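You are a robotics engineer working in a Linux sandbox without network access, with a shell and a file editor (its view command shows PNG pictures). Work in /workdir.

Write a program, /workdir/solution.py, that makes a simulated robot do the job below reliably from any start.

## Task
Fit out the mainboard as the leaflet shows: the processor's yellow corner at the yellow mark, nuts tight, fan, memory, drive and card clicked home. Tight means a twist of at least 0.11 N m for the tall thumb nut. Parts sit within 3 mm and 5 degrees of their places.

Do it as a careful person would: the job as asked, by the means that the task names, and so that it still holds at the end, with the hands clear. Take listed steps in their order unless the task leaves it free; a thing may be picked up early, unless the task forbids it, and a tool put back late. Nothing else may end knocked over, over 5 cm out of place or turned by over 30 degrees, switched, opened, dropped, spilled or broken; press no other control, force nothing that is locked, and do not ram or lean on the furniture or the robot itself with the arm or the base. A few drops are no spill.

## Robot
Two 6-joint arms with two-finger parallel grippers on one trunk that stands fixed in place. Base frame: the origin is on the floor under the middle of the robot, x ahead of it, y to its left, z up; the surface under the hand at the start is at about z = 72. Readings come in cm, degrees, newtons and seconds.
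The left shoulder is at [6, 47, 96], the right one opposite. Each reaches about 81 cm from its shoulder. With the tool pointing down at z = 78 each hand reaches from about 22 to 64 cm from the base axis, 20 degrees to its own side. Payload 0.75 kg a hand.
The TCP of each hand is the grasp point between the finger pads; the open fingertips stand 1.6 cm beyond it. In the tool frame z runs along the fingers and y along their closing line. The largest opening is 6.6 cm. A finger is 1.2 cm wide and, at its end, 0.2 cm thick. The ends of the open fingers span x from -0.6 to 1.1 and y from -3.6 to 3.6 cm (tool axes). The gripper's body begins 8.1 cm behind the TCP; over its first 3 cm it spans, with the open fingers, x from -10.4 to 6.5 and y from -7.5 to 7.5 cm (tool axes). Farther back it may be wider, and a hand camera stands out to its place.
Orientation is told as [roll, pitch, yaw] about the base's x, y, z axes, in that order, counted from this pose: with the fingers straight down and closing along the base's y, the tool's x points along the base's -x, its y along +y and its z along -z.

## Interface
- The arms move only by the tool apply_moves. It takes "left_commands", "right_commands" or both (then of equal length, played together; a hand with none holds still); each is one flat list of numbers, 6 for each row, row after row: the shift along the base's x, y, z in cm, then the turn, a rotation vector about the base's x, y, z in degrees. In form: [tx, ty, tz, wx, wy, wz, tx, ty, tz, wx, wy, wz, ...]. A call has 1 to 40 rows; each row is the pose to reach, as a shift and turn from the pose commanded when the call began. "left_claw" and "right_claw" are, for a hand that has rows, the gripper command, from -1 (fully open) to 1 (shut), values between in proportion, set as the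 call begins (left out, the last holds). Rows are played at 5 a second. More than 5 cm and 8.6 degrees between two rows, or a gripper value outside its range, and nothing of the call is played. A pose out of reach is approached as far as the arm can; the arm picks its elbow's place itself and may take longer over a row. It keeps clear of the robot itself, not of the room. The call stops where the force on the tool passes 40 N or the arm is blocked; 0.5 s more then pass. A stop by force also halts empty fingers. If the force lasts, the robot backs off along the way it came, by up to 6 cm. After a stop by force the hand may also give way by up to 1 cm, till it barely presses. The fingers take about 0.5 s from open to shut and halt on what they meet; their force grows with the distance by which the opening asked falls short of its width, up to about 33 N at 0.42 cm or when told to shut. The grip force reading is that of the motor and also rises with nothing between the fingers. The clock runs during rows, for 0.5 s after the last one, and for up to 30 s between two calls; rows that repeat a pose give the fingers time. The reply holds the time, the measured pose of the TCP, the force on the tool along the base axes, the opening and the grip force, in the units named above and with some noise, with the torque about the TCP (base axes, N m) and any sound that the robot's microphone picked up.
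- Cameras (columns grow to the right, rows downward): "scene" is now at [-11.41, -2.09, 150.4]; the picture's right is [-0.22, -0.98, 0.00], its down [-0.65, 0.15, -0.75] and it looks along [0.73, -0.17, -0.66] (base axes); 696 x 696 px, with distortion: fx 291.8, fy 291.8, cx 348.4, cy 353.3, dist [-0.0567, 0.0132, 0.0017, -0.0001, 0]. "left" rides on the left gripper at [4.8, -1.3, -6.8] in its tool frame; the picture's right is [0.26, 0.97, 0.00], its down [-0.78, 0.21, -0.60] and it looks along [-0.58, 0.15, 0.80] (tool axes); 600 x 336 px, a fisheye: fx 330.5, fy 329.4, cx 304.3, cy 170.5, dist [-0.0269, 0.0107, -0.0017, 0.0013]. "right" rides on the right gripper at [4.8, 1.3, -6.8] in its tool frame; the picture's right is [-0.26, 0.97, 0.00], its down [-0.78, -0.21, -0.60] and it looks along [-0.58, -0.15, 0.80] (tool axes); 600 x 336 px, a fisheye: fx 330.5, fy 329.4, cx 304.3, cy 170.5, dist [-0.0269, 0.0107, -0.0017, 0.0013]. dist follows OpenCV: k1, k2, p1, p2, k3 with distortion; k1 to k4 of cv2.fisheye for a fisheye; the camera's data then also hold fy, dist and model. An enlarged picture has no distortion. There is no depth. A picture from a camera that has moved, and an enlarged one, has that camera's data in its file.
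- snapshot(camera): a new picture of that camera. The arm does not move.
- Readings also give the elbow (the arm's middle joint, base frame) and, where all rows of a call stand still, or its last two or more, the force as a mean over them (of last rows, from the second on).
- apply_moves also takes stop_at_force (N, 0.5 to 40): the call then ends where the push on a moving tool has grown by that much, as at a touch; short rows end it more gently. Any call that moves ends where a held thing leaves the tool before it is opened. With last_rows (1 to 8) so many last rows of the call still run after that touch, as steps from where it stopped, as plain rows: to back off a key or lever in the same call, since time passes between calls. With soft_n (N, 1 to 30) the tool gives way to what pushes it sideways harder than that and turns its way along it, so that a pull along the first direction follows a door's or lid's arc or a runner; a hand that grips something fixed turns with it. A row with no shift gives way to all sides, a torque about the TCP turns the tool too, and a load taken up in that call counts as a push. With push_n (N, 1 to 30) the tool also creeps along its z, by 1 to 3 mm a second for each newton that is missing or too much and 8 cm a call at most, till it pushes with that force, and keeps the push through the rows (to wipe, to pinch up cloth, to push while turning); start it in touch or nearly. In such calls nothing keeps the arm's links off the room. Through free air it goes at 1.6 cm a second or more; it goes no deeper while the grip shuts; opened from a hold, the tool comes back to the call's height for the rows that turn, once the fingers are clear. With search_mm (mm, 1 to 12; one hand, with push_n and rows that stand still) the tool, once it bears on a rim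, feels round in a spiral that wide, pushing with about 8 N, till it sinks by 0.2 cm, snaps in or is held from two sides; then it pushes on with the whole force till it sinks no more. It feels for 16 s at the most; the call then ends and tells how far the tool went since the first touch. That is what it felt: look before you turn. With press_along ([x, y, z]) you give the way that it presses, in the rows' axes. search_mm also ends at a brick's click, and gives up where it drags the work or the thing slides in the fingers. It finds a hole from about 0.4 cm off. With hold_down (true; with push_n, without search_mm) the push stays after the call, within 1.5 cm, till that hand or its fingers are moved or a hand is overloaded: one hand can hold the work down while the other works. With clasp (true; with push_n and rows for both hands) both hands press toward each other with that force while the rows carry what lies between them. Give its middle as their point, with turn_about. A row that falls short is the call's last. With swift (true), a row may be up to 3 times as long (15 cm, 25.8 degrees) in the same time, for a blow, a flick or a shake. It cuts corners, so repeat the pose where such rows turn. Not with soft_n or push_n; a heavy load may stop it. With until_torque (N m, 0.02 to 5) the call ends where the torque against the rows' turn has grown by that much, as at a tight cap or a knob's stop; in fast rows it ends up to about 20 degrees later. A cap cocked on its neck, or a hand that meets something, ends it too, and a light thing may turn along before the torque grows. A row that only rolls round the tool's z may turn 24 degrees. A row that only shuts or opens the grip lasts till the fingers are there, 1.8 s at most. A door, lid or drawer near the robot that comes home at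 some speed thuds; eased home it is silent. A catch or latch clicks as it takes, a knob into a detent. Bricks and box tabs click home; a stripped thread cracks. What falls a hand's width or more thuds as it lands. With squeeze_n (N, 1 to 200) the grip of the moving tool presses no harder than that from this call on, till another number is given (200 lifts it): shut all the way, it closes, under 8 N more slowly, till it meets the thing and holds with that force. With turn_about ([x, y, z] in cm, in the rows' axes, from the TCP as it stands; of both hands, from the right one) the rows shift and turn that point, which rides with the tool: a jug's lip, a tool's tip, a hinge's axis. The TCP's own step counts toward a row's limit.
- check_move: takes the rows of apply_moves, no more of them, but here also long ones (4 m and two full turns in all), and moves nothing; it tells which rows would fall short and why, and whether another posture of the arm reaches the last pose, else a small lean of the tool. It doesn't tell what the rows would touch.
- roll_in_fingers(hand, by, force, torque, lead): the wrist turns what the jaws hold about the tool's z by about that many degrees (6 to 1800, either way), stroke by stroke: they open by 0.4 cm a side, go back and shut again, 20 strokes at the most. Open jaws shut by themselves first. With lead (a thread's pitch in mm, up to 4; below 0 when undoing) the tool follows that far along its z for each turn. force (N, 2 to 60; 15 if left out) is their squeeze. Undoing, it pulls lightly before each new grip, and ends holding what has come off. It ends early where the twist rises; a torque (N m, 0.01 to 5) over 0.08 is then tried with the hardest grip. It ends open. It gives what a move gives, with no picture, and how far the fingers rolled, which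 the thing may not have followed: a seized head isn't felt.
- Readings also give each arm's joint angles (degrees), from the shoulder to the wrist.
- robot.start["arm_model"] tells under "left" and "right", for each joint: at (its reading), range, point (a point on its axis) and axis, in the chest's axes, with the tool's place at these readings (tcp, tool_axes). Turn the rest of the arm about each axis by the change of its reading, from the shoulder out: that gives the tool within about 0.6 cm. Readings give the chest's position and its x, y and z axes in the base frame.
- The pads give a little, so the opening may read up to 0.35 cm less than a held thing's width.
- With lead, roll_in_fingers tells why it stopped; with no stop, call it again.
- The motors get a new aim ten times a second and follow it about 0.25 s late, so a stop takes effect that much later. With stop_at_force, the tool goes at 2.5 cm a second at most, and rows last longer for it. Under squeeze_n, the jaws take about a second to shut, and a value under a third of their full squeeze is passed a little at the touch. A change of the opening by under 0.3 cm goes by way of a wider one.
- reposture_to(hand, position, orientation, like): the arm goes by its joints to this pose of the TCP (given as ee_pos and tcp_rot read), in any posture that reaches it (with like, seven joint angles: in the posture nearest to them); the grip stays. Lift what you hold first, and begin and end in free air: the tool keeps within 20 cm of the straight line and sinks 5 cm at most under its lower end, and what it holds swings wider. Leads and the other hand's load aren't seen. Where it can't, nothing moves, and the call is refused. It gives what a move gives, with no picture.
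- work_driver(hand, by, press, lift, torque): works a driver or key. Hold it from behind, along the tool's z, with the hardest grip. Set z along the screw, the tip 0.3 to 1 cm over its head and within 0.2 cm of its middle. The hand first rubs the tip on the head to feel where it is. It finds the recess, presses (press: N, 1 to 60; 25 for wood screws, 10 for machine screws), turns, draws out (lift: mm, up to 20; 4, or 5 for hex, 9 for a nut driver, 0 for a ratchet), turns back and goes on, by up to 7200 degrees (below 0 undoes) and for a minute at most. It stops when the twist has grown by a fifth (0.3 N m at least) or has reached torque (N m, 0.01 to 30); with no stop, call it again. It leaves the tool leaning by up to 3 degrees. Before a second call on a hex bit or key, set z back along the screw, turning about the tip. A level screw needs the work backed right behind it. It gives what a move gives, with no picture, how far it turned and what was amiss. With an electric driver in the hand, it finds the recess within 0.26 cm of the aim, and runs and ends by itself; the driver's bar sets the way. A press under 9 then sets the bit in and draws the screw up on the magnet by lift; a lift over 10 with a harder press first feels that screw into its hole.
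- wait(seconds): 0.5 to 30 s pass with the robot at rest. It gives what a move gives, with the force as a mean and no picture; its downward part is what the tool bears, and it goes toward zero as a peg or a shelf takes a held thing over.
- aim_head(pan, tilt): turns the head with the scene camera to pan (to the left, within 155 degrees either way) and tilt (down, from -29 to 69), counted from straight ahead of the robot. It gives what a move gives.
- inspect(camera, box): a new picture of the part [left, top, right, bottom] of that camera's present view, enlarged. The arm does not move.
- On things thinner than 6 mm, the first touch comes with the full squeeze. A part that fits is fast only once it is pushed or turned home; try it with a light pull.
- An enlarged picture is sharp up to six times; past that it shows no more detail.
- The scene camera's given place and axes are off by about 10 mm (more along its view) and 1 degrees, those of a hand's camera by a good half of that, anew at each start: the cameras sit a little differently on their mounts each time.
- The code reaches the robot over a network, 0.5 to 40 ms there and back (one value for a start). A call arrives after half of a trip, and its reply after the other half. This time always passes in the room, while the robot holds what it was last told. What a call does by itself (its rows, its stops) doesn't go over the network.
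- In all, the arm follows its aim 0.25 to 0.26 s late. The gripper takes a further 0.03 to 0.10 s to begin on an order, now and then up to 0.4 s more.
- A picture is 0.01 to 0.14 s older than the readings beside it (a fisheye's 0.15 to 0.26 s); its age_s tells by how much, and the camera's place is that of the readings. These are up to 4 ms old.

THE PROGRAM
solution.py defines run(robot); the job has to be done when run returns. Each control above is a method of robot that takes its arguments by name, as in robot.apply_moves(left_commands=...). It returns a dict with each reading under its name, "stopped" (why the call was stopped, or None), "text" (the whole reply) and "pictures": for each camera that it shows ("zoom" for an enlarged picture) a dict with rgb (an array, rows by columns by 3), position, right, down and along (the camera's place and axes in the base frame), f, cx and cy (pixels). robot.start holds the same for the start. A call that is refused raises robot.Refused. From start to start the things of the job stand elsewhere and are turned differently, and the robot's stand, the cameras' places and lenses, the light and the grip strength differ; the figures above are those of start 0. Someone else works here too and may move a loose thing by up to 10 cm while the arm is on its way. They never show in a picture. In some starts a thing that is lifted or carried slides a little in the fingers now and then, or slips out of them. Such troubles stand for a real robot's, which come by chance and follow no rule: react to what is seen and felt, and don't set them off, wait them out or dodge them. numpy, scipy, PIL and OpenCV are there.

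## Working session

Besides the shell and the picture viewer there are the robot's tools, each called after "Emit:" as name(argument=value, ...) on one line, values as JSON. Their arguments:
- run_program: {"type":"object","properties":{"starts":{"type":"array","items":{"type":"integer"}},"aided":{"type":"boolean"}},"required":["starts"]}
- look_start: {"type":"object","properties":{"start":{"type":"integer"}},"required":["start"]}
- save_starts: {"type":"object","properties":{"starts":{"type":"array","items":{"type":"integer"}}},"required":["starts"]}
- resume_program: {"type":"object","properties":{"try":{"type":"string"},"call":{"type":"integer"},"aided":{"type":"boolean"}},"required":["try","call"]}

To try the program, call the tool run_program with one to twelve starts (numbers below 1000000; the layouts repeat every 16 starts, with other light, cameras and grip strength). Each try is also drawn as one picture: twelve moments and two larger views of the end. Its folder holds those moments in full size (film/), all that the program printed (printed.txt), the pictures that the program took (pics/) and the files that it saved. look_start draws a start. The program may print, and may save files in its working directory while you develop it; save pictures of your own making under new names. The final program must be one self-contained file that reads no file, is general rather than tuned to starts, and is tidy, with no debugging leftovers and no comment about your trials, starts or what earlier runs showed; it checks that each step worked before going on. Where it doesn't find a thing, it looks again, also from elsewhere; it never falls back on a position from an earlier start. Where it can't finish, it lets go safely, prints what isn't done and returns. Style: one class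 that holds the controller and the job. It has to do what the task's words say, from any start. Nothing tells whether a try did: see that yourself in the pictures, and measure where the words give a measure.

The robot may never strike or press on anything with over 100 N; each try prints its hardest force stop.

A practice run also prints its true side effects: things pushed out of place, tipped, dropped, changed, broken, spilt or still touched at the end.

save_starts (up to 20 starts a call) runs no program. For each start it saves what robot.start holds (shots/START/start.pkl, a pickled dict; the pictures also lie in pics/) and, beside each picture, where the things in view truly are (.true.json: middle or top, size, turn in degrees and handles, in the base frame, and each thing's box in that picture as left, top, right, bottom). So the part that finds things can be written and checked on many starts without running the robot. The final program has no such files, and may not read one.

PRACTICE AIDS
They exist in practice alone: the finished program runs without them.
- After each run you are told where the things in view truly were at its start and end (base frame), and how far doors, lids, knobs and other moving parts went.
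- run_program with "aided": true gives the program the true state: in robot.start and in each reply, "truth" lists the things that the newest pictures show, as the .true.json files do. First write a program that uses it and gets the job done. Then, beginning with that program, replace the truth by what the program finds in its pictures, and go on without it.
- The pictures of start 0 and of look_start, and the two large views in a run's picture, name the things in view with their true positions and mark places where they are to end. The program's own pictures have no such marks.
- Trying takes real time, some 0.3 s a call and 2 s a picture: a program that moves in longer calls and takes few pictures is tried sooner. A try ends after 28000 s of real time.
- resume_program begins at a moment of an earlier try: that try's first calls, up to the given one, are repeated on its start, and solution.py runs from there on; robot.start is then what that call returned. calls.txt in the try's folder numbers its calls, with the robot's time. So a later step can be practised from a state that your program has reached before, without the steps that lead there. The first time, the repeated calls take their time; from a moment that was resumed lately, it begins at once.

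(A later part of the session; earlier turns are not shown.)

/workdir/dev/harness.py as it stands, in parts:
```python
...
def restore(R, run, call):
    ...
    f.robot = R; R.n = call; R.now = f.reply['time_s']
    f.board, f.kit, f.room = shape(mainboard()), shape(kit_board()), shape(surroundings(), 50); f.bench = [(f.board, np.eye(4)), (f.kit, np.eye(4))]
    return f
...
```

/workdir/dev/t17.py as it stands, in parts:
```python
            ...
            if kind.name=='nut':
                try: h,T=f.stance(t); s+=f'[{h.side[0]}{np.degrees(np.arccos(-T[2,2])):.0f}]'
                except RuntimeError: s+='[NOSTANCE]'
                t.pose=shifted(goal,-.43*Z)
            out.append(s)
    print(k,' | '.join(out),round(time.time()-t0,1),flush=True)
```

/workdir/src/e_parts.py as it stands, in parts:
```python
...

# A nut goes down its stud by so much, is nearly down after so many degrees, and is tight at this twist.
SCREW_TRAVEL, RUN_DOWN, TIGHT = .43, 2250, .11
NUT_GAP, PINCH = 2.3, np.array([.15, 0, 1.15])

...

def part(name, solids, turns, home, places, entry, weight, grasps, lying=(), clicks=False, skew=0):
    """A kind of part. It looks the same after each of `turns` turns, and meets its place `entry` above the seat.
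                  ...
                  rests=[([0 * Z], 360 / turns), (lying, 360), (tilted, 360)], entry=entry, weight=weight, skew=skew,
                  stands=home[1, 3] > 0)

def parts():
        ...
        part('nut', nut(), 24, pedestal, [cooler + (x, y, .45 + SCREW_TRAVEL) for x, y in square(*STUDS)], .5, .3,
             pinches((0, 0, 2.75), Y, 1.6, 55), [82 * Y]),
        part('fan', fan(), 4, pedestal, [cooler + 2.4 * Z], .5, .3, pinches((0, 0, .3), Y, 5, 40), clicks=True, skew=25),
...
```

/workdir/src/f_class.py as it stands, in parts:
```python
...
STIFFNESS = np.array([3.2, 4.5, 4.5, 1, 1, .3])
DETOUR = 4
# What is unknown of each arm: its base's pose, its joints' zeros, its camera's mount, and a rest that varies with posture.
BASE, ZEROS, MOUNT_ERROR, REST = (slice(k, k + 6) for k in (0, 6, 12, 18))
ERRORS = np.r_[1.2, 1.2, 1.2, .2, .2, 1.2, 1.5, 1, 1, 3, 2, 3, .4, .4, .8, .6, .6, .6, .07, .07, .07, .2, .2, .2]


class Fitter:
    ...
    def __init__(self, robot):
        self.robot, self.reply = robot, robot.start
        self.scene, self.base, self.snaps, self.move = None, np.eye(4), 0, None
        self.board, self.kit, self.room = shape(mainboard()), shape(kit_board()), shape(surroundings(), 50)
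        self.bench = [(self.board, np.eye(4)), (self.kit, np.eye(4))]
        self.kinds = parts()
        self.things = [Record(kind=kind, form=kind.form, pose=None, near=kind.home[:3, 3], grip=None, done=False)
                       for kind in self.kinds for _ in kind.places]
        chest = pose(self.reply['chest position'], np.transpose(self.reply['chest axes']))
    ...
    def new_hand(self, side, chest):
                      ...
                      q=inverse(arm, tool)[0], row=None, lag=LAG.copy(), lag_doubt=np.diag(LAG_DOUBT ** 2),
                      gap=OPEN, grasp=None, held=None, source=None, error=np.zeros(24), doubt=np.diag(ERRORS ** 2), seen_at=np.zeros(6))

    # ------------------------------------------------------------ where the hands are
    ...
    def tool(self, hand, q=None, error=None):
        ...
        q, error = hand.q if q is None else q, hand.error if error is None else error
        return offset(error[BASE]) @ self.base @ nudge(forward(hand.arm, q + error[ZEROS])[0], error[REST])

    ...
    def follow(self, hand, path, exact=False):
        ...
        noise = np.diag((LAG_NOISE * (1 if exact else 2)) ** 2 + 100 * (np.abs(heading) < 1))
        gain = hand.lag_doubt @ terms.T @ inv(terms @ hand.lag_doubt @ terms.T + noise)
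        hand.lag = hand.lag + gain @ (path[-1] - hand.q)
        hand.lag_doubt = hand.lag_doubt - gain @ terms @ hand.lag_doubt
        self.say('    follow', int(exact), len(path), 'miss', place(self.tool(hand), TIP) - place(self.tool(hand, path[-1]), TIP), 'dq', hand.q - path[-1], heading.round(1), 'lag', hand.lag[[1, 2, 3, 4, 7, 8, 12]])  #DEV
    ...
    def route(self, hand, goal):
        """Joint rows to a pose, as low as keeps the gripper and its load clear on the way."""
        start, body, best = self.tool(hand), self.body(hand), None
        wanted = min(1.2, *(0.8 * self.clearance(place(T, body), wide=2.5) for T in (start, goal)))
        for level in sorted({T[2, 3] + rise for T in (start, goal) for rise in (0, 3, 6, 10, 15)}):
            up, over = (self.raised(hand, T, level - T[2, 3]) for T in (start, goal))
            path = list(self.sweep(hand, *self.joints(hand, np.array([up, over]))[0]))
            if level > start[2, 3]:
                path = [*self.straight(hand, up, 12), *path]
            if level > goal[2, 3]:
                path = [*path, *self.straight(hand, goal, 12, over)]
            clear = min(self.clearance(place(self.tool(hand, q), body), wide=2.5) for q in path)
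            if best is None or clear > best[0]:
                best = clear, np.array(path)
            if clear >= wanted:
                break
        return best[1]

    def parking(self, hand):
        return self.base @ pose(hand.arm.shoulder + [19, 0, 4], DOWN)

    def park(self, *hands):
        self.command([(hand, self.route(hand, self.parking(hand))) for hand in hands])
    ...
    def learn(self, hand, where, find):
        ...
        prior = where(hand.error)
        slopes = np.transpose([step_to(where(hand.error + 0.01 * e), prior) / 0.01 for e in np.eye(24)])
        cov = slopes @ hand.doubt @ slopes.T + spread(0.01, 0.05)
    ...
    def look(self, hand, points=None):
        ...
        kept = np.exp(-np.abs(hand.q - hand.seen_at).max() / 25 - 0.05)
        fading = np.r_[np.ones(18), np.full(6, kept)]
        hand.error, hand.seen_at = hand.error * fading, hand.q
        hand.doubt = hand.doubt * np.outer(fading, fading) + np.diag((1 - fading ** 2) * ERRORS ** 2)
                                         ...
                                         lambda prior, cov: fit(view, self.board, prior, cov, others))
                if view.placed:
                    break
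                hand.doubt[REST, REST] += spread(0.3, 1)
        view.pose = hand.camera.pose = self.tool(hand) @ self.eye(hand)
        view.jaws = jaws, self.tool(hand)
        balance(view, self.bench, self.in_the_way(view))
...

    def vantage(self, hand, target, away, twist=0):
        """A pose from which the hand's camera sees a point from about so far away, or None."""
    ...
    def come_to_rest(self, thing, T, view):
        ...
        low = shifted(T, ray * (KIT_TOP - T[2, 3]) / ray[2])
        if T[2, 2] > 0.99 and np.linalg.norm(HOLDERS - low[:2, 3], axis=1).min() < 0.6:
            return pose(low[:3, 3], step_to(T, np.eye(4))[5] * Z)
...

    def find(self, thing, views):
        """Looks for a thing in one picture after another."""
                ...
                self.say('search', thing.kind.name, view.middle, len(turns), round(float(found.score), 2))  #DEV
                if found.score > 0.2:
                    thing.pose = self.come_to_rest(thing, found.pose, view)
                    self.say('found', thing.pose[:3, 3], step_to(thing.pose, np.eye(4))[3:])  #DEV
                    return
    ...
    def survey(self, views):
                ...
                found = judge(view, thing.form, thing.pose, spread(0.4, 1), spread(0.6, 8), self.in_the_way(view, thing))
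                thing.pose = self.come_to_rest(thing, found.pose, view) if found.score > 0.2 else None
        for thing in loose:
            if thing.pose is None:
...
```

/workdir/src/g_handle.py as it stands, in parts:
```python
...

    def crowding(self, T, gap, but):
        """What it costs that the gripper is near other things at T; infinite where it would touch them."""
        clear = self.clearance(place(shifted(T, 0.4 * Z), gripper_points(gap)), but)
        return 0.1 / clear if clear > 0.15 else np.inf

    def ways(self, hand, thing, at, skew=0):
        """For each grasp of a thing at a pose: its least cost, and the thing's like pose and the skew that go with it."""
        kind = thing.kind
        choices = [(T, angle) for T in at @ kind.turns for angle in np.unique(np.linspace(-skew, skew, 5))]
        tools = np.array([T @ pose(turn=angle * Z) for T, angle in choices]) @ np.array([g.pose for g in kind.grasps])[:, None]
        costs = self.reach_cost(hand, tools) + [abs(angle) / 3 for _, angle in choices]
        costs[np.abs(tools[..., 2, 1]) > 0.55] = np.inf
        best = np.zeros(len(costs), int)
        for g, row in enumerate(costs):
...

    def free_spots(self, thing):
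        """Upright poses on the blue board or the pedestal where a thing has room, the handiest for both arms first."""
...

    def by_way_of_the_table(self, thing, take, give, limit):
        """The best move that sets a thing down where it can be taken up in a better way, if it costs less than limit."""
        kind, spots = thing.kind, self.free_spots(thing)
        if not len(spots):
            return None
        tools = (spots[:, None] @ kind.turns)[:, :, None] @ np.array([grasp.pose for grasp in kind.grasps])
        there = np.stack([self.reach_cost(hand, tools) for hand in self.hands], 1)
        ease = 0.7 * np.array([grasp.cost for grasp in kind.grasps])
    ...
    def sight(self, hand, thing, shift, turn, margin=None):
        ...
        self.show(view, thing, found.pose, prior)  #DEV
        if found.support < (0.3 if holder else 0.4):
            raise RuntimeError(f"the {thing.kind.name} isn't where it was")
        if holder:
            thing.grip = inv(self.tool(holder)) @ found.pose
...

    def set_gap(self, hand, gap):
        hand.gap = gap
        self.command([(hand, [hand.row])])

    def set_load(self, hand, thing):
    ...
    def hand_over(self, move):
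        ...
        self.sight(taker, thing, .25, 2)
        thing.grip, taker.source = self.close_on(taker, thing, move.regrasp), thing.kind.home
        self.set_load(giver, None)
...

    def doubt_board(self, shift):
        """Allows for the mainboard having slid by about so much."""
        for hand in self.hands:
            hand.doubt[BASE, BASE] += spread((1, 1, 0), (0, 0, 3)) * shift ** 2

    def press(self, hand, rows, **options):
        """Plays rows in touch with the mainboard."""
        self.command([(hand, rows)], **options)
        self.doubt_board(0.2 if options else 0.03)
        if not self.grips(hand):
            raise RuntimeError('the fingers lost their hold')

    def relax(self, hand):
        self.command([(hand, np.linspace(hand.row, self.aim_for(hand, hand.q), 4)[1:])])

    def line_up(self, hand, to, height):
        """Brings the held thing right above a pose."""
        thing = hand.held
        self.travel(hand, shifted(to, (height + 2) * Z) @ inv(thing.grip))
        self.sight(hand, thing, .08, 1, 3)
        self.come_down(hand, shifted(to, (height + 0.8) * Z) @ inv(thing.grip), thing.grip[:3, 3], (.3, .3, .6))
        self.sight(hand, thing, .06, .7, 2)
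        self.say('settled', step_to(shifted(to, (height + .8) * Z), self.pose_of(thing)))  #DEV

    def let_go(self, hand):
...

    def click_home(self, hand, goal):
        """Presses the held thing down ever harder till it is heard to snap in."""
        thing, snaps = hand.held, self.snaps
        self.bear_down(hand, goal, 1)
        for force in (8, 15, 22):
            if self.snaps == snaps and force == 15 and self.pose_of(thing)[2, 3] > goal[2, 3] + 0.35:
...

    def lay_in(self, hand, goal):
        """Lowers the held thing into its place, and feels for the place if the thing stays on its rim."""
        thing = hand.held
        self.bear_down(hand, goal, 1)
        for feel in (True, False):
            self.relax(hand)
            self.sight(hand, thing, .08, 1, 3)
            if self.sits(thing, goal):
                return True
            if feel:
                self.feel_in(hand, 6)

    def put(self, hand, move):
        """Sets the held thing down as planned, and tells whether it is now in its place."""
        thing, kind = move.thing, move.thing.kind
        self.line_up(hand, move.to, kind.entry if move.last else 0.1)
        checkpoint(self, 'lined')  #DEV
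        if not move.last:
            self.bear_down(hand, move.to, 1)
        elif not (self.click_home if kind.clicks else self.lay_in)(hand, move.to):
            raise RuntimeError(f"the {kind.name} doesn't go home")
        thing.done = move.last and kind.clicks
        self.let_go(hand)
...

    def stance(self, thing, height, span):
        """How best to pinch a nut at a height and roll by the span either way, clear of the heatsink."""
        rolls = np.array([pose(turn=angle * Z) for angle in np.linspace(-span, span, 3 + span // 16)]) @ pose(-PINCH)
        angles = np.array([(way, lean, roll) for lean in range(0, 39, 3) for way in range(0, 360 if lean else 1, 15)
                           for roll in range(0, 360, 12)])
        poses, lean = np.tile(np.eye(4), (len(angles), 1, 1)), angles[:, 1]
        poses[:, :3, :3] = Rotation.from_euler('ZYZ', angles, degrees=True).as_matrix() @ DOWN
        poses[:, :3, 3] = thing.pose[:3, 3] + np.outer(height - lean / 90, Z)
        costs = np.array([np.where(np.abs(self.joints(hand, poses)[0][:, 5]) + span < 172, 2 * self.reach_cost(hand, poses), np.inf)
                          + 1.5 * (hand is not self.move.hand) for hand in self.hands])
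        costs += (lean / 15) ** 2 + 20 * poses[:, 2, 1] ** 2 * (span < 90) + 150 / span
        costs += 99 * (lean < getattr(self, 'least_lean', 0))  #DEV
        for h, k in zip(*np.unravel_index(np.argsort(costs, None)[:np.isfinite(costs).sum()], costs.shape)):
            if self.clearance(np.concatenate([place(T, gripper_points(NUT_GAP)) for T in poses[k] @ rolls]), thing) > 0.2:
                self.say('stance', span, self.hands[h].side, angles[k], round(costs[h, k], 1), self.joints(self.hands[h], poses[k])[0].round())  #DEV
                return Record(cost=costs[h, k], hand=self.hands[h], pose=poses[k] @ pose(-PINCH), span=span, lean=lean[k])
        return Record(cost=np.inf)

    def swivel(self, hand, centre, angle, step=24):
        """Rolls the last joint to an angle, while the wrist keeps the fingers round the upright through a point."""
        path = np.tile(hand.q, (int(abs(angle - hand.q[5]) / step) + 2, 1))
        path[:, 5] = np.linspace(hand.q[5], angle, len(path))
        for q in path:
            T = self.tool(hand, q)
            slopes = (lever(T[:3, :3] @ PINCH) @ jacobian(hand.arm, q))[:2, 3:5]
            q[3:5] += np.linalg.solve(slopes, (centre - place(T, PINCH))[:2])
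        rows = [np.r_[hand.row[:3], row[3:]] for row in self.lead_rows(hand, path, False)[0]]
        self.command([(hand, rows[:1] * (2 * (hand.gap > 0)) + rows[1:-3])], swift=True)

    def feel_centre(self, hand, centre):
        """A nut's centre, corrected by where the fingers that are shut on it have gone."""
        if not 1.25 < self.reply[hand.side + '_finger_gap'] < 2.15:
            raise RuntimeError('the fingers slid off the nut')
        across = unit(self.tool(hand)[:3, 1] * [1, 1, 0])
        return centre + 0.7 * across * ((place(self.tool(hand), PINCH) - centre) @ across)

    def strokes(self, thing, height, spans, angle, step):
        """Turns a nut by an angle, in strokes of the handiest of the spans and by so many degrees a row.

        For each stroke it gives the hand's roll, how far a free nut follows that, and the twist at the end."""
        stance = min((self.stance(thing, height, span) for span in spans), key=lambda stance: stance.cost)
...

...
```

View /tmp/m.jpg

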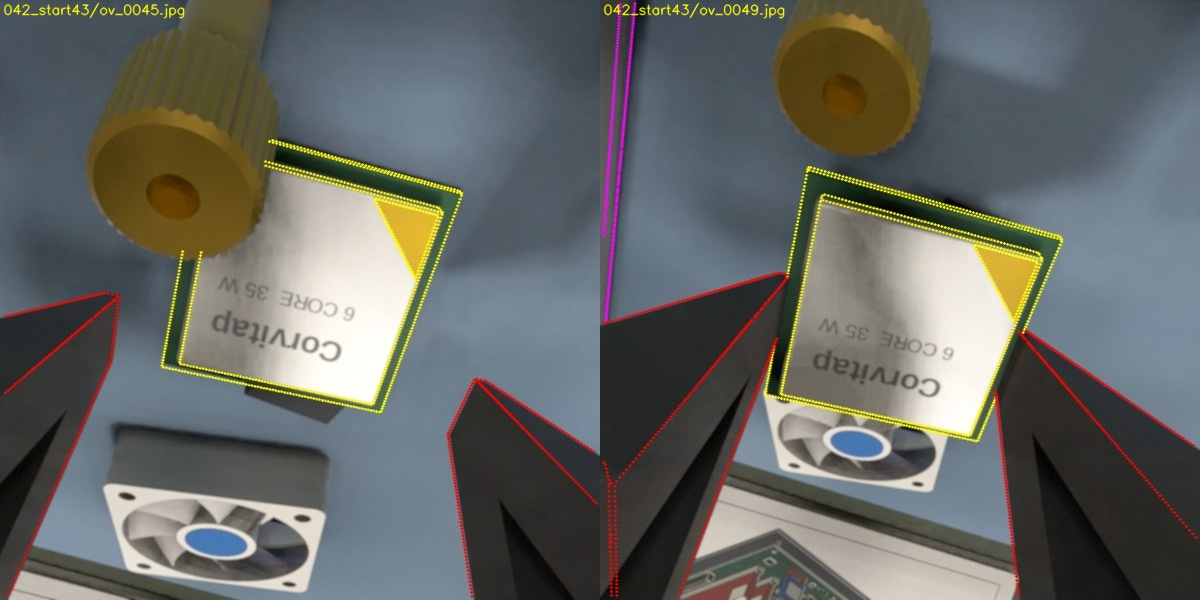

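```bash
cd /workdir; cp -r src src_bak_0630; cat > /tmp/e1.py <<'E'
exec(open('/workdir/tools/ed.py').read())
# ---- parts
sub(EP,'''# A nut goes down its stud by so much, is nearly down after so many degrees, and is tight at this twist.
SCREW_TRAVEL, RUN_DOWN, TIGHT = .43, 2250, .11
''','''# A nut goes down its stud by so much, is down after so many degrees, and is tight at this twist.
SCREW_TRAVEL, RUN_DOWN, TIGHT = .43, 2570, .11
''')
sub(EP,'''def part(name, solids, turns, home, places, entry, weight, grasps, lying=(), clicks=False, skew=0):''','''def nut_pinches():
    """Tool poses round a nut's head. Those cost more in which the head hides the nut's foot from the camera."""
    return [Record(pose=pose(3.1 * Z, pitch * Y) @ pose(turn=DOWN) @ pose(.35 * Z - TIP), width=1.6, gap=2.8,
                   pitch=pitch, shift=0,  #DEV
                   cost=min((pitch / 20) ** 2, 8) + 8 * (5 < pitch < 55)) for pitch in range(-115, 116, 5)]


def part(name, solids, turns, home, places, entry, weight, grasps, lying=(), clicks=False, screws=False, skew=0):''')
sub(EP,'''stands=home[1, 3] > 0)''','''lying=lying, screws=screws, stands=home[1, 3] > 0)''')
sub(EP,'''pinches((0, 0, 2.75), Y, 1.6, 55), [82 * Y]),''','''nut_pinches(), [82 * Y], screws=True),''')
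# ---- slide state
sub(F,'''# What is unknown of each arm: its base's pose, its joints' zeros, its camera's mount, and a rest that varies with posture.
BASE, ZEROS, MOUNT_ERROR, REST = (slice(k, k + 6) for k in (0, 6, 12, 18))
ERRORS = np.r_[1.2, 1.2, 1.2, .2, .2, 1.2, 1.5, 1, 1, 3, 2, 3, .4, .4, .8, .6, .6, .6, .07, .07, .07, .2, .2, .2]
''','''# What is unknown of each arm: its base's pose, its joints' zeros, its camera's mount, a rest that varies with posture,
# and how the mainboard has slid since it was last seen.
BASE, ZEROS, MOUNT_ERROR, REST, SLIDE = (slice(k, k + 6) for k in range(0, 30, 6))
ERRORS = np.r_[1.2, 1.2, 1.2, .2, .2, 1.2, 1.5, 1, 1, 3, 2, 3, .4, .4, .8, .6, .6, .6, .07, .07, .07, .2, .2, .2, [.001] * 6]
''')
sub(F,'''        self.scene, self.base, self.snaps, self.move = None, np.eye(4), 0, None
''','''        self.scene, self.base, self.kit_pose, self.snaps, self.move = None, np.eye(4), np.eye(4), 0, None
''')
sub(F,'''        self.bench = [(self.board, np.eye(4)), (self.kit, np.eye(4))]
''','')
sub(F,'''near=kind.home[:3, 3], grip=None, done=False)
''','''near=kind.home[:3, 3], grip=None, done=False,
                              missed=[], tries=0)
''')
sub(F,'''error=np.zeros(24), doubt=np.diag(ERRORS ** 2), seen_at=np.zeros(6))
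''','''error=0 * ERRORS, doubt=np.diag(ERRORS ** 2),
                      seen_at=np.zeros(6))

    @property
    def bench(self):
        return [(self.board, np.eye(4)), (self.kit, self.kit_pose)]
''')
sub(F,'''return offset(error[BASE]) @ self.base @ nudge(''','''return offset(error[BASE] + error[SLIDE]) @ self.base @ nudge(''')
sub(F,'''for e in np.eye(24)])''','''for e in np.eye(len(ERRORS))])''')
sub(F,'''        fading = np.r_[np.ones(18), np.full(6, kept)]
''','''        fading = np.ones(len(ERRORS))
        fading[REST] = kept
''')
sub(F,'''                if view.placed:
                    break
                hand.doubt[REST, REST] += spread(0.3, 1)
''','''                if view.placed:
                    self.follow_board(hand)
                    break
                hand.doubt[REST, REST] += spread(0.3, 1)
''')
sub(F,'''    def vantage(self''','''    def doubt_board(self, shift):
        """Allows for the mainboard having slid by about so much."""
        for hand in self.hands:
            hand.doubt[SLIDE, SLIDE] += spread((1, 1, 0), (0, 0, 3)) * shift ** 2

    def follow_board(self, hand):
        """Takes over the slide of the mainboard that a hand has seen: in its frame, all else has moved."""
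        slide, other = offset(hand.error[SLIDE]), self.other(hand)
        self.base, self.kit_pose, self.scene.pose = (slide @ T for T in (self.base, self.kit_pose, self.scene.pose))
        for thing in self.things:
            if thing.pose is not None and (np.abs(thing.pose[:2, 3]) > self.board.high[1, :2]).any():
                thing.pose = slide @ thing.pose
        if np.abs(hand.error[SLIDE]).max() > .1: self.say('SLID', hand.error[SLIDE], step_to(self.kit_pose, np.eye(4)))  #DEV
        hand.error[SLIDE], left = 0, np.ones(len(ERRORS))
        left[SLIDE] = np.sqrt(np.diag(hand.doubt) / np.diag(other.doubt))[SLIDE].clip(0, 1)
        other.doubt = other.doubt * np.outer(left, left)

    def vantage(self''')
sub(G,'''    def doubt_board(self, shift):
        """Allows for the mainboard having slid by about so much."""
        for hand in self.hands:
            hand.doubt[BASE, BASE] += spread((1, 1, 0), (0, 0, 3)) * shift ** 2

''','')
sub(F,'''np.linalg.norm(HOLDERS - low[:2, 3], axis=1).min() < 0.6''','''np.linalg.norm(HOLDERS - (inv(self.kit_pose) @ low)[:2, 3], axis=1).min() < 0.6''')
sub(G,'''self.close_on(taker, thing, move.regrasp), thing.kind.home''','''self.close_on(taker, thing, move.regrasp), self.kit_pose @ thing.kind.home''')
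sub(H,"; f.bench = [(f.board, np.eye(4)), (f.kit, np.eye(4))]","")
# ---- lag learning
sub(F,'''        gain = hand.lag_doubt @ terms.T @ inv(terms @ hand.lag_doubt @ terms.T + noise)
        hand.lag = hand.lag + gain @ (path[-1] - hand.q)
''','''        miss, weight = path[-1] - hand.q, inv(terms @ hand.lag_doubt @ terms.T + noise)
        gain = hand.lag_doubt @ terms.T @ weight / max(miss @ weight @ miss / 12, 1)
        hand.lag = hand.lag + gain @ miss
''')
# ---- route
s=open(F).read(); a=s.index("        start, body, best = self.tool(hand), self.body(hand), None"); b=s.index("    def parking(self")
s=s[:a]+'''        start, body, best = self.tool(hand), self.body(hand), None

        def room(path):
            return min((self.clearance(place(self.tool(hand, q), body), wide=2.5) for q in path), default=3)

        least = np.clip(0.8 * room([hand.q, self.joints(hand, goal)[0]]), 0.05, 1.2)
        for level in sorted({T[2, 3] + rise for T in (start, goal) for rise in (0, 3, 6, 10, 15)}):
            up, over = (self.raised(hand, T, level - T[2, 3]) for T in (start, goal))
            ends = self.joints(hand, np.array([up, over]))[0]
            rise = list(self.straight(hand, up, 12)) if level > start[2, 3] else []
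            fall = list(self.straight(hand, goal, 12, over)) if level > goal[2, 3] else []
            across = list(self.sweep(hand, *ends))
            clear = min(room([ends[0], *across]) - 1.2, room(rise + fall[:-1]) - least)
            if best is None or clear > best[0]:
                best = clear, np.array(rise + across + fall)
            if clear >= 0:
                break
        return best[1]

'''+s[b:]
open(F,'w').write(s)
# ---- finding
sub(F,'''    def find(self, thing, views):''','''    def credible(self, thing, found):
        """Whether a find is good enough; it must be better where a hand has looked for the thing in vain."""
        return found.score > 0.2 and found.score > 0.2 + 0.05 * sum(
            np.linalg.norm(place(found.pose, thing.form.centre) - spot) < 2.5 for spot in thing.missed)

    def find(self, thing, views):''')
sub(F,'''                if found.score > 0.2:
                    thing.pose = self.come_to_rest(thing, found.pose, view)
''','''                if self.credible(thing, found):
                    thing.pose = self.come_to_rest(thing, found.pose, view)
''')
sub(F,'''                thing.pose = self.come_to_rest(thing, found.pose, view) if found.score > 0.2 else None
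''','''                self.say('check', thing.kind.name, round(float(found.score), 2))  #DEV
                if self.credible(thing, found):
                    thing.pose = self.come_to_rest(thing, found.pose, view)
                elif found.score < 0.11 or self.move and thing is self.move.thing:
                    thing.pose = None
''')
sub(G,'''        if found.support < (0.3 if holder else 0.4):
''','''        if found.support < (0.3 if holder else 0.4):
            thing.missed.append(corners.mean(0))
''')
# ---- planning
sub(G,'''    def crowding(self''','''    def grasp_cost(self, hand, T):
        """The same for poses over the table, where the fingers should close along a level line."""
        return self.reach_cost(hand, T) + np.where(np.abs(T[..., 2, 1]) < 0.55, 15 * T[..., 2, 1] ** 2, np.inf)

    def crowding(self''')
sub(G,"return 0.1 / clear if","return 0.25 / clear if")
sub(G,'''        costs = self.reach_cost(hand, tools) + [abs(angle) / 3 for _, angle in choices]
        costs[np.abs(tools[..., 2, 1]) > 0.55] = np.inf
''','''        costs = self.grasp_cost(hand, tools) + [abs(angle) / 3 for _, angle in choices]
''')
s=open(G).read(); a=s.index("    def free_spots"); b=s.index("    def by_way_of_the_table")
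s=s[:a]+'''    def free_spots(self, thing, turn, period, support):
        """Poses on the blue board or the pedestal where a thing so turned has room, the handiest for both arms first."""
        kind, heights = thing.kind, height_map(self.standing(thing))
        spots = place(self.kit_pose, [(*PEDESTAL, 0)] + [(x, y, 0) for x in range(-13, 10) for y in range(-30, 31)])[:, :2]
        middle = height_at(heights, spots[:, None] + square(support, support))
        level = middle.max(1)
        firm = (middle.min(1) > level - 0.01) & ((np.abs(level - KIT_TOP) < 0.05) | (np.arange(len(spots)) == 0))
        shoulders = np.array([place(self.base, hand.arm.shoulder)[:2] for hand in self.hands])
        order = np.argsort(np.linalg.norm(spots[:, None] - shoulders, axis=2).max(1))
        yaws = np.array([pose(turn=yaw * Z) for yaw in np.arange(0, period, 15)])
        poses = np.array([pose((*spots[k], level[k])) for k in order if firm[k]])[:, None] @ yaws
        low, high = (pick(place(pose(turn=turn), kind.form.corners), 0) for pick in (np.min, np.max))
        foot = np.array([(x, y, 0, 1) for x in np.linspace(-1, 1, 12) for y in np.linspace(-1, 1, 12)])
        foot[:, :2] *= (high - low)[:2] / 2 + 1
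        under = height_at(heights, np.einsum('syij,fj->syfi', poses[..., :2, :], foot)).max(-1)
        poses = poses[under < poses[..., 2, 3] + 0.01][:200000 // (len(kind.turns) * len(kind.grasps))]
        return poses @ pose(-np.r_[(low + high)[:2] / 2, low[2]], turn)

'''+s[b:]
open(G,'w').write(s)
sub(G,'''        kind, spots = thing.kind, self.free_spots(thing)
        if not len(spots):
''','''        kind = thing.kind
        spots = np.concatenate([self.free_spots(thing, 0 * Z, 360 / len(kind.turns), 0.7)]
                               + [self.free_spots(thing, turn, 360, 2.2) for turn in kind.lying if thing.pose[2, 2] < 0.5])
        if not len(spots):
''')
sub(G,"there = np.stack([self.reach_cost(hand, tools)","there = np.stack([self.grasp_cost(hand, tools)")
# ---- putting
sub(G,'''        self.come_down(hand, shifted(to, (height + 0.8) * Z) @ inv(thing.grip), thing.grip[:3, 3], (.3, .3, .6))
        self.sight(hand, thing, .06, .7, 2)
        self.say('settled', step_to(shifted(to, (height + .8) * Z), self.pose_of(thing)))  #DEV
''','''        self.come_down(hand, shifted(to, (height + 0.9) * Z) @ inv(thing.grip), thing.grip[:3, 3], (.4, .4, .6))
        self.sight(hand, thing, .06, .7, 2)
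        if height:
            self.come_down(hand, shifted(to, (height + 0.25) * Z) @ inv(thing.grip), thing.grip[:3, 3], (.1, .1, .3))
        self.say('settled', step_to(shifted(to, (height + .25) * Z), self.pose_of(thing)))  #DEV
''')
sub(G,'''        """Brings the held thing right above a pose."""''','''        """Brings the held thing right above a pose; most exactly where it has to enter a place of some height."""''')
sub(G,'''        thing, snaps = hand.held, self.snaps
        self.bear_down(hand, goal, 1)
        for force''','''        thing = hand.held
        for force''')
sub(G,"def click_home(self, hand, goal):","def click_home(self, hand, goal, snaps):")
s=open(G).read(); a=s.index("    def lay_in"); b=s.index("        thing.done = move.last and kind.clicks")
s=s[:a]+'''    def lay_in(self, hand, goal):
        """Sees whether the held thing is down in its place; if it isn't, and no nut, feels for the place."""
        thing = hand.held
        for feel in (not thing.kind.screws, False):
            self.relax(hand)
            self.sight(hand, thing, .08, 1, 3)
            if self.sits(thing, goal) or not feel:
                return self.sits(thing, goal)
            self.feel_in(hand, 6)

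    def put(self, hand, move):
        """Sets the held thing down as planned; after tries that failed, a little to one side or another."""
        thing, kind, snaps = move.thing, move.thing.kind, self.snaps
        aim = shifted(move.to, place(pose(turn=137 * thing.tries * Z), 0.04 * min(thing.tries, 3) * X))
        thing.tries += move.last
        self.line_up(hand, aim, kind.entry * move.last)
        checkpoint(self, 'lined')  #DEV
        self.bear_down(hand, aim, 1)
        if move.last and not (self.click_home(hand, move.to, snaps) if kind.clicks else self.lay_in(hand, move.to)):
            raise RuntimeError(f"the {kind.name} doesn't go home")
'''+s[b:]
a=s.index("    def stance("); b=s.index("    # ------------------------------------------------------------ the job")
s=s[:a]+'''    def stance(self, thing, height, span):
        """How best to pinch a nut at a height and roll by the span either way, clear of the heatsink and nearly flat on the nut."""
        rolls = np.array([pose(turn=angle * Z) for angle in np.linspace(-span, span, 3 + span // 16)])
        angles = np.array([(way, lean, roll) for lean in range(0, 39, 3) for way in range(0, 360 if lean else 1, 15)
                           for roll in range(0, 360, 12)])
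        poses, lean = np.tile(np.eye(4), (len(angles), 1, 1)), angles[:, 1]
        poses[:, :3, :3] = Rotation.from_euler('ZYZ', angles, degrees=True).as_matrix() @ DOWN
        tilt = np.arcsin(np.abs(poses[:, 2] @ rolls[:, :, 1].T).max(1)) / DEG
        poses[:, :3, 3] = thing.pose[:3, 3] + np.outer(height - tilt / 90, Z)
        costs = np.array([np.where(np.abs(self.joints(hand, poses)[0][:, 5]) + span < 172, 2 * self.reach_cost(hand, poses), np.inf)
                          + 1.5 * (hand is not self.move.hand) for hand in self.hands])
        costs += (lean / 15) ** 2 + np.where(tilt < 20, (tilt / 15) ** 2, np.inf) + 150 / span
        for h, k in zip(*np.unravel_index(np.argsort(costs, None)[:np.isfinite(costs).sum()], costs.shape)):
            sweep = [place(T, gripper_points(NUT_GAP) - PINCH) for T in poses[k] @ rolls]
            if self.clearance(np.concatenate(sweep), thing) > 0.2:
                self.say('stance', span, self.hands[h].side, angles[k], round(costs[h, k], 1), self.joints(self.hands[h], poses[k])[0].round())  #DEV
                return Record(cost=costs[h, k], hand=self.hands[h], pose=poses[k] @ pose(-PINCH), span=span, lean=lean[k])
        return Record(cost=np.inf)

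    def swivel(self, hand, centre, angle, level):
        """Rolls the last joint to an angle, while the wrist keeps the fingers round the upright through a point.

        If asked, the arm joins in slowly, and keeps the fingers at the point's height and their closing line level."""
        free, held = ([0, 2, 3, 4], 4) if level else ([3, 4], 2)
        q, path = hand.q.copy(), []
        for q[5] in np.linspace(q[5], angle, int(abs(angle - q[5]) / (7 if level else 24)) + 2):
            for _ in range(2):
                T, steps = self.tool(hand, q), jacobian(hand.arm, q)
                slopes = np.r_[(lever(T[:3, :3] @ PINCH) @ steps)[:3], [0.03 * np.cross(T[:3, 1], Z) @ steps[3:]]][:held, free]
                miss = np.r_[centre - place(T, PINCH), -0.03 * T[2, 1] / DEG][:held]
                q[free] += slopes.T @ np.linalg.solve(slopes @ slopes.T + 2e-4 * np.eye(held), miss)
            path.append(q.copy())
        moving = np.isin(np.arange(6), [*free, 5])
        rows = [np.where(moving, row, hand.row) for row in self.lead_rows(hand, path, False)[0]]
        if self.command([(hand, rows[:1] * (hand.gap > 0) + rows[hand.gap == 0:-3])], swift=True):
            raise RuntimeError('the hand was stopped')

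    def feel_centre(self, hand, centre, seen):
        """A nut's centre, between where it was seen and where the fingers that are shut on it have gone."""
        if not 1.25 < self.reply[hand.side + '_finger_gap'] < 2.15:
            raise RuntimeError('the fingers slid off the nut')
        across = unit(self.tool(hand)[:3, 1] * [1, 1, 0])
        return centre + 0.6 * across * ((place(self.tool(hand), PINCH) - centre) @ across) + 0.2 * (seen - centre)

    def strokes(self, thing, angle, firm):
        """Turns a nut toward an angle: with a light grip in long strokes, or with the hardest in short and level ones.

        For each stroke it gives how far a free nut follows, and the twist at the end."""
        stance = min((self.stance(thing, 3.05, 20) if firm else self.stance(thing, 3.2, span)
                      for span in ([20] if firm else [161, 60, 40, 28])), key=lambda stance: stance.cost)
        if np.isinf(stance.cost):
            raise RuntimeError('no hand can turn the nut')
        hand, upright = stance.hand, np.cos(stance.lean * DEG)
        count = int(np.ceil(angle / upright / 2 / stance.span))
        half = hand.arm.sense * angle / upright / count / 2
        self.move.hand, hand.gap, hand.grasp = hand, NUT_GAP, Record(gap=NUT_GAP)
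        centre = seen = place(stance.pose, PINCH)
        self.travel(hand, shifted(stance.pose, 2.5 * Z))
        self.look(hand, centre + [(x, y, -3) for x, y in square(5, 5)])
        self.come_down(hand, stance.pose, PINCH, (.2, .2, .25))
        middle = hand.q[5]
        for _ in range(min(count, 18)):
            hand.gap = NUT_GAP
            self.swivel(hand, centre, middle - half, firm)
            astray = centre - place(self.tool(hand), PINCH)
            if np.linalg.norm(astray) > 0.35:
                self.come_down(hand, shifted(self.tool(hand), astray), PINCH, (.2, .2, .25))
            self.set_gap(hand, 0, 200 if firm else 10)
            centre = self.feel_centre(hand, centre, seen)
            self.swivel(hand, centre, middle + half, firm)
            self.doubt_board(0.03)
            twist = (-self.read_tool(hand.side)[:3, 2] @ self.reply[hand.side + '_wrist_torque'] - ROLL_FRICTION) / upright
            self.say('stroke', round(2 * half), 'twist', round(twist, 3), 'astray', astray, place(self.tool(hand), PINCH) - centre, centre - seen, 'tilt', round(self.tool(hand)[2, 1] / DEG), self.reply[hand.side + '_finger_gap'], self.reply[hand.side + '_grip_force'], self.nut_truth(thing))  #DEV
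            yield angle / count, twist
            centre = self.feel_centre(hand, centre, seen)

    def tighten(self, thing):
        """Turns a nut firmly till the twist shows it to be tight or still loose, and gives that twist."""
        twists = []
        for _, twist in self.strokes(thing, 400, True):
            twists.append(twist)
            if len(twists) > 4 and not 0.4 * TIGHT < np.mean(twists[-4:]) < 1.1 * TIGHT:
                break
        return np.mean(twists[-4:])

    def leave_nut(self, thing):
        hand = self.move.hand
        self.set_gap(hand, NUT_GAP)
        self.doubt_board(0.1)
        self.slide(hand, shifted(self.tool(hand), max(thing.pose[2, 3] + 5.2 - place(self.tool(hand), TIP)[2], 0.5) * Z))

    def check_nut(self, thing, rise):
        """Makes sure that a nut is still on its stud, about so far above its seat."""
        seat, hand = thing.pose, self.move.hand
        thing.done, thing.pose = False, shifted(seat, rise * Z)
        self.travel(hand, self.vantage(hand, place(seat, 2 * Z), 14))
        self.sight(hand, thing, .25, 1, 2)
        if np.linalg.norm((thing.pose - seat)[:2, 3]) > 0.4:
            raise RuntimeError('the nut is off its stud')
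        thing.done, thing.pose = True, seat

    def screw_down(self, thing):
        """Runs a nut down and tightens it."""
        if getattr(self, 'no_screw', 0): return  #DEV
        thing.pose, to_go, twists = shifted(thing.pose, -SCREW_TRAVEL * Z), RUN_DOWN, [0]
        for _ in range(10):
            try:
                if to_go > 50:
                    for turn, _ in self.strokes(thing, to_go, False):
                        to_go -= turn
                else:
                    twists.append(self.tighten(thing))
                    to_go = 620 * (twists[-1] < 0.4 * TIGHT)
                self.leave_nut(thing)
            except Exception as mishap:
                print(f'Tightening a nut: {mishap}')
                self.say('MISHAP', mishap if isinstance(mishap, RuntimeError) else traceback.format_exc())  #DEV
                self.take_over(self.move.hand)
                self.leave_nut(thing)
                self.check_nut(thing, SCREW_TRAVEL * to_go / RUN_DOWN)
            self.say('screw', round(to_go), np.round(twists, 3))  #DEV
            if twists[-1] > TIGHT:
                return
            if np.sum(np.array(twists) > 0.4 * TIGHT) > 1:
                break
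        print(f"The twist of a nut reads only {twists[-1]:.2f} N m.")

'''+s[b:]
open(G,'w').write(s)
sub(G,"kind.name == 'nut':","kind.screws:")
sub(G,'''    def set_gap(self, hand, gap):
        hand.gap = gap
        self.command([(hand, [hand.row])])
''','''    def set_gap(self, hand, gap, squeeze=200):
        hand.gap = gap
        self.command([(hand, [hand.row])], squeeze_n=squeeze)
''')
sub(F,"DETOUR = 4\n","ROLL_FRICTION = .03\nDETOUR = 4\n")
E
python /tmp/e1.py; export OMP_NUM_THREADS=1 OPENBLAS_NUM_THREADS=1
python - <<'E'
s=open('/workdir/dev/t17.py').read()
a=s.index("                try: h,T=f.stance"); b=s.index("            out.append(s)")
s=s[:a]+'''                t.pose=shifted(goal,-.43*Z)
                for sts in ([f.stance(t,3.2,sp) for sp in (161,60,40,28)],[f.stance(t,3.05,20)]):
                    st=min(sts,key=lambda x:x.cost); s+=f'[{st.hand.side[0]}{st.lean}:{st.span}]' if np.isfinite(st.cost) else '[NOSTANCE]'
'''+s[b:]
open('/workdir/dev/t17.py','w').write(s)
E
(timeout 560 python dev/t17.py 15 0 1 2 3 4 5 6 > /tmp/a.txt 2>&1 & timeout 560 python dev/t17.py 11 7 8 9 10 12 13 14 > /tmp/b.txt 2>&1; wait); cat /tmp/a.txt /tmp/b.txt
```

```text
15 proc l25(5.0) | heat l25(3.6) | nut l-20(2.1)[l18:161][l21:20] | nut l-35(4.6)[r12:161][r15:20] | nut l-10(1.1)[l9:161][l9:20] | nut NONE[r3:161][r6:20] | fan l25(3.6) | stic r5(0.8) | stic r-5(1.3) | driv r0(0.8) | card r5(0.7) 15.0
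0 proc r25(4.0) | heat l-15(13.3)>-1,27>r40/-1.4(8.0) | nut r-15(1.6)[r15:40][r12:20] | nut r-25(3.1)[r3:161][r6:20] | nut l-15(5.6)>-13,16>r5(1.0)[r3:161][r3:20] | nut l-15(5.5)>-13,16>r5(0.8)[r0:161][r3:20] | fan l40sk-12.5(14.9)>-13,16>r-10(1.6) | stic r0(0.7) | stic r0(1.3) | driv r0(0.6) | card r0(0.4) 19.5
1 proc l5(6.7)>-13,13>r-15(3.6) | heat l-35/1.4(9.5) | nut r-25(3.0)[r18:28][r18:20] | nut l5(5.6)>-13,8>r5(1.1)[r6:161][r6:20] | nut l-20(2.1)[r6:161][r9:20] | nut l-35(4.9)[r3:161][r3:20] | fan l15(7.1)>-13,15>r15(2.3) | stic r5(0.7) | stic r-5(1.3) | driv r0(0.8) | card r0/1.6(9.7)=H10/-1.6 16.9
2 proc l25(5.5) | heat l30(4.1) | nut l-20(2.1)[l18:161][l21:20] | nut l-35(4.5)[r36:28][l36:20] | nut l-10(1.1)[l9:161][l9:20] | nut l-20(2.6)[r18:161][r21:20] | fan l-25(4.1) | stic r20(2.4) | stic r15(2.4) | driv r5(1.0) | card r5/1.6(11.1)=H5/-1.6 9.5
3 proc l15(2.6) | heat l15(2.3) | nut l-10(1.2)[l9:161][l12:20] | nut l-25(2.9)[r6:161][r6:20] | nut l5(0.9)[l3:161][l6:20] | nut l-15(1.9)[r3:161][r3:20] | fan l15(2.1) | stic r5(0.8) | stic r-5(1.3) | driv r5(0.9) | card r0(0.5) 5.4
4 proc l25(4.5) | heat l25(3.5) | nut l-20(2.1)[l18:161][l21:20] | nut l-35(4.6)[r12:161][r15:20] | nut l-10(1.1)[l9:161][l9:20] | nut l-25(2.8)[r3:161][r6:20] | fan l-25(4.6) | stic r5(0.8) | stic r-5(1.3) | driv r0(0.8) | card r5(0.7) 10.1
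5 proc l30(5.1) | heat l25(3.6) | nut l-20(2.1)[l18:161][l21:20] | nut l-35(4.5)[r36:28][l36:20] | nut l-10(1.1)[l9:161][l9:20] | nut l-20(2.5)[r18:161][r21:20] | fan l-25(4.4) | stic r20(2.4) | stic r15(2.4) | driv r5(1.0) | card r20(2.2) 8.4
6 proc r-15(3.4) | heat l40/-1.4(8.3) | nut r-10(1.1)[r3:161][r6:20] | nut r-15(2.2)[r0:161][r0:20] | nut l-20(2.2)[r0:161][r3:20] | nut r-30(4.0)[r0:161][r0:20] | fan l15(6.1)>-13,15>r0(1.4) | stic r-5(0.8) | stic r-5(1.5) | driv r5(1.1) | card r0(0.4) 7.3
11 proc l10(7.9)>-13,13>r20(4.5) | heat l35(14.4)=H-35/1.4 | nut r-30(4.0)[r30:28][r27:20] | nut l-10(6.3)>-13,9>r-15(1.8)[r12:161][r15:20] | nut l-25(3.0)[r18:161][r15:20] | nut l-10(5.7)>-13,8>r-10(1.1)[r6:161][r6:20] | fan l20(8.3)>-13,15>r20(3.3) | stic r5(0.9) | stic r5(1.3) | driv r0(0.7) | card r-10(9.6)=H20/-1.6 17.9
7 proc l15(2.6) | heat l15(1.8) | nut l-10(1.3)[l9:161][l12:20] | nut l-25(2.8)[r6:161][r6:20] | nut l5(0.9)[l3:161][l6:20] | nut l-15(2.0)[r3:161][r3:20] | fan l15(2.1) | stic r5(0.8) | stic r-5(1.3) | driv r5(0.9) | card r-15/1.6(10.4)=H15/0 4.6
8 proc l5(6.7)>-13,13>r-15(3.6) | heat l35/-1.4(7.6) | nut r-25(3.5)[r18:28][r18:20] | nut r-30(3.8)[r6:161][r6:20] | nut l-20(1.9)[r6:161][r9:20] | nut l-35(4.9)[r3:161][r3:20] | fan l15(7.1)>-13,15>r15(2.3) | stic r5(0.7) | stic r-5(1.3) | driv r0(0.8) | card r10/1.6(13.0)=H10/-1.6 12.7
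9 proc r15(2.6) | heat l5(6.1)>-3,19>r15(1.7) | nut r-5(0.9)[r3:161][r6:20] | nut r-20(2.5)[r0:161][r0:20] | nut l-20(2.2)[r0:161][r3:20] | nut l5(5.1)>-12,15>r5(0.7)[r0:161][r0:20] | fan l15(6.2)>-13,15>r0(1.4) | stic r-5(0.8) | stic r-5(1.5) | driv r5(1.1) | card r-10(10.4)=H20/-1.6 9.8
10 proc l25(4.5) | heat l25(3.5) | nut l-20(2.0)[l18:161][l21:20] | nut r-30(4.3)[r12:161][r15:20] | nut l-10(1.1)[l9:161][l9:20] | nut l-25(2.8)[r3:161][r6:20] | fan l25(3.6) | stic r5(0.8) | stic r-5(1.3) | driv r0(0.8) | card r5(9.8)=H15/-1.6 8.1
12 proc r10(1.6) | heat l5(6.8)>-5,26>r20(2.4) | nut r5(1.0)[r0:161][r3:20] | nut r5(1.4)[r0:161][r0:20] | nut l-35(4.3)[r0:161][r0:20] | nut r-30(4.8)[r0:161][r0:20] | fan r20(3.2) | stic r0(0.9) | stic r-5(1.7) | driv r-5(1.1) | card r0(0.4) 12.2
13 proc l25(5.3) | heat l25(4.1) | nut l-20(2.1)[l18:161][l21:20] | nut l-35(4.5)[r36:28][l36:20] | nut l-10(1.1)[l9:161][l9:20] | nut l-20(2.5)[r18:161][r21:20] | fan l-25(4.1) | stic r20(2.4) | stic r15(2.4) | driv r5(1.0) | card r20(2.3) 10.6
14 proc r20(2.8) | heat l35/-1.4(8.1) | nut r-15(1.8)[r3:161][r6:20] | nut r-25(3.1)[r0:161][r0:20] | nut l-20(2.2)[r0:161][r3:20] | nut l5(5.1)>-12,15>r5(0.7)[r0:161][r0:20] | fan r-25(4.0) | stic r-5(0.8) | stic r-5(1.5) | driv r5(1.1) | card r5(10.6)=H15/-1.6 8.7
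```

```bash
cd /workdir; export OMP_NUM_THREADS=1 OPENBLAS_NUM_THREADS=1; sed -i 's|height - tilt / 90|height - tilt / 200|' src/g_handle.py; cat > dev/t51.py <<'E'
exec(open('/workdir/dev/fake.py').read().split("if __name__")[0])
os.makedirs('/tmp/fake',exist_ok=True); os.chdir('/tmp/fake')
f=aided_start(Proxy(Fake(15))); f.say=lambda *a:None
P=pickle.load(open(f'/workdir/dev/found_15.pkl','rb'))
for t,p in zip(f.things,P): t.pose=p; print(t.kind.name,p[:3,3].round(2),p[:3,2].round(2))
t=[t for t in f.things if t.kind.name=='nut' and t.pose[2,2]<.5][0]
print(place(t.pose,t.form.corners).min(0))
for h in f.hands:
    w=f.ways(h,t,t.pose); print(h.side,[(g.pitch,round(c,1)) for g,c in zip(t.kind.grasps,w.cost) if np.isfinite(c)])
    tools=(t.pose@t.kind.turns)@np.array([g.pose for g in t.kind.grasps])[:,None]; c=f.grasp_cost(h,tools)
    print([(g.pitch,round(r.min(),1),round(f.clearance(place(shifted(T[r.argmin()],.4*Z),gripper_points(2.8)),t),2)) for g,r,T in zip(t.kind.grasps,c,tools) if np.isfinite(r.min())])
E
python dev/t51.py | sed 's/np.float64//g'; python dev/t17.py 0 1 2 11
```

```text
processor [-3.32 19.02  2.24] [-0.01 -0.    1.  ]
heatsink [-7.04 41.84  0.8 ] [0.03 0.15 0.99]
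nut [-7.87 32.14  1.2 ] [0. 0. 1.]
nut [-8.17 28.63  1.2 ] [0. 0. 1.]
nut [-10.78  24.23   1.2 ] [0. 0. 1.]
nut [-15.64  17.79   0.58] [0.05 1.   0.09]
fan [ 5.26 19.03  1.21] [-0. -0.  1.]
stick [-10.34 -23.49   1.2 ] [0. 0. 1.]
stick [ -5.33 -23.49   1.2 ] [0. 0. 1.]
drive [ -7.81 -35.02   1.2 ] [0. 0. 1.]
card [  4.26 -24.52   1.2 ] [0. 0. 1.]
[-16.33  17.75   0.  ]
left []
[(-115, (0.6), (-0.41)), (-110, (0.5), (-0.4)), (-105, (0.4), (-0.4)), (-100, (0.4), (-0.4)), (-95, (0.3), (-0.38)), (-90, (0.2), (-0.33)), (-85, (0.4), (-0.28)), (-80, (0.7), (-0.33)), (-75, (0.9), (-0.46)), (-70, (0.9), (-0.52)), (-65, (1.0), (-0.5)), (-60, (1.0), (-0.49)), (-55, (1.0), (-0.48)), (-50, (0.9), (-0.53)), (-45, (1.1), (-0.59)), (-40, (1.8), (-0.52)), (-35, (3.6), (-1.82)), (-30, (4.0), (-2.92)), (30, (3.9), (-0.65)), (35, (3.6), (-0.59)), (40, (1.7), (-0.6)), (45, (1.1), (-0.53)), (50, (0.9), (-0.47)), (55, (1.0), (-0.48)), (60, (1.0), (-0.5)), (65, (1.0), (-0.51)), (70, (0.9), (-0.5)), (75, (0.9), (-0.45)), (80, (0.7), (-0.33)), (85, (0.4), (-0.28)), (90, (0.2), (-0.33)), (95, (0.2), (-0.38)), (100, (0.2), (-0.4)), (105, (0.2), (-0.4)), (110, (0.2), (-0.4)), (115, (0.3), (-0.41))]
right []
[(115, (12.3), (-0.13))]
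0 proc r25(4.0) | heat l-15(13.3)>-1,27>r40/-1.4(8.0) | nut r-15(1.6)[r6:161][r12:20] | nut r-25(3.1)[r3:161][r6:20] | nut l-15(5.6)>-13,16>r5(1.0)[r3:161][r3:20] | nut l-15(5.5)>-13,16>r5(0.8)[r0:161][r3:20] | fan l40sk-12.5(14.9)>-13,16>r-10(1.6) | stic r0(0.7) | stic r0(1.3) | driv r0(0.6) | card r0(0.4) 19.6
1 proc l5(6.7)>-13,13>r-15(3.6) | heat l-35/1.4(9.5) | nut r-25(3.0)[r18:28][r18:20] | nut l5(5.6)>-13,8>r5(1.1)[r6:161][r6:20] | nut l-20(2.1)[r6:161][r9:20] | nut l-35(4.9)[r3:161][r3:20] | fan l15(7.1)>-13,15>r15(2.3) | stic r5(0.7) | stic r-5(1.3) | driv r0(0.8) | card r0/1.6(9.7)=H10/-1.6 16.9
2 proc l25(5.5) | heat l30(4.1) | nut l-20(2.1)[l18:161][l21:20] | nut l-35(4.5)[r33:28][l36:20] | nut l-10(1.1)[l9:161][l9:20] | nut l-20(2.6)[r18:161][r21:20] | fan l-25(4.1) | stic r20(2.4) | stic r15(2.4) | driv r5(1.0) | card r5/1.6(11.1)=H5/-1.6 9.8
11 proc l10(7.9)>-13,13>r20(4.5) | heat l35(14.4)=H-35/1.4 | nut r-30(4.0)[r30:28][r27:20] | nut l-10(6.3)>-13,9>r-15(1.8)[r12:161][r15:20] | nut l-25(3.0)[r15:161][r15:20] | nut l-10(5.7)>-13,8>r-10(1.1)[r6:161][r6:20] | fan l20(8.3)>-13,15>r20(3.3) | stic r5(0.9) | stic r5(1.3) | driv r0(0.7) | card r-10(9.6)=H20/-1.6 18.1
```

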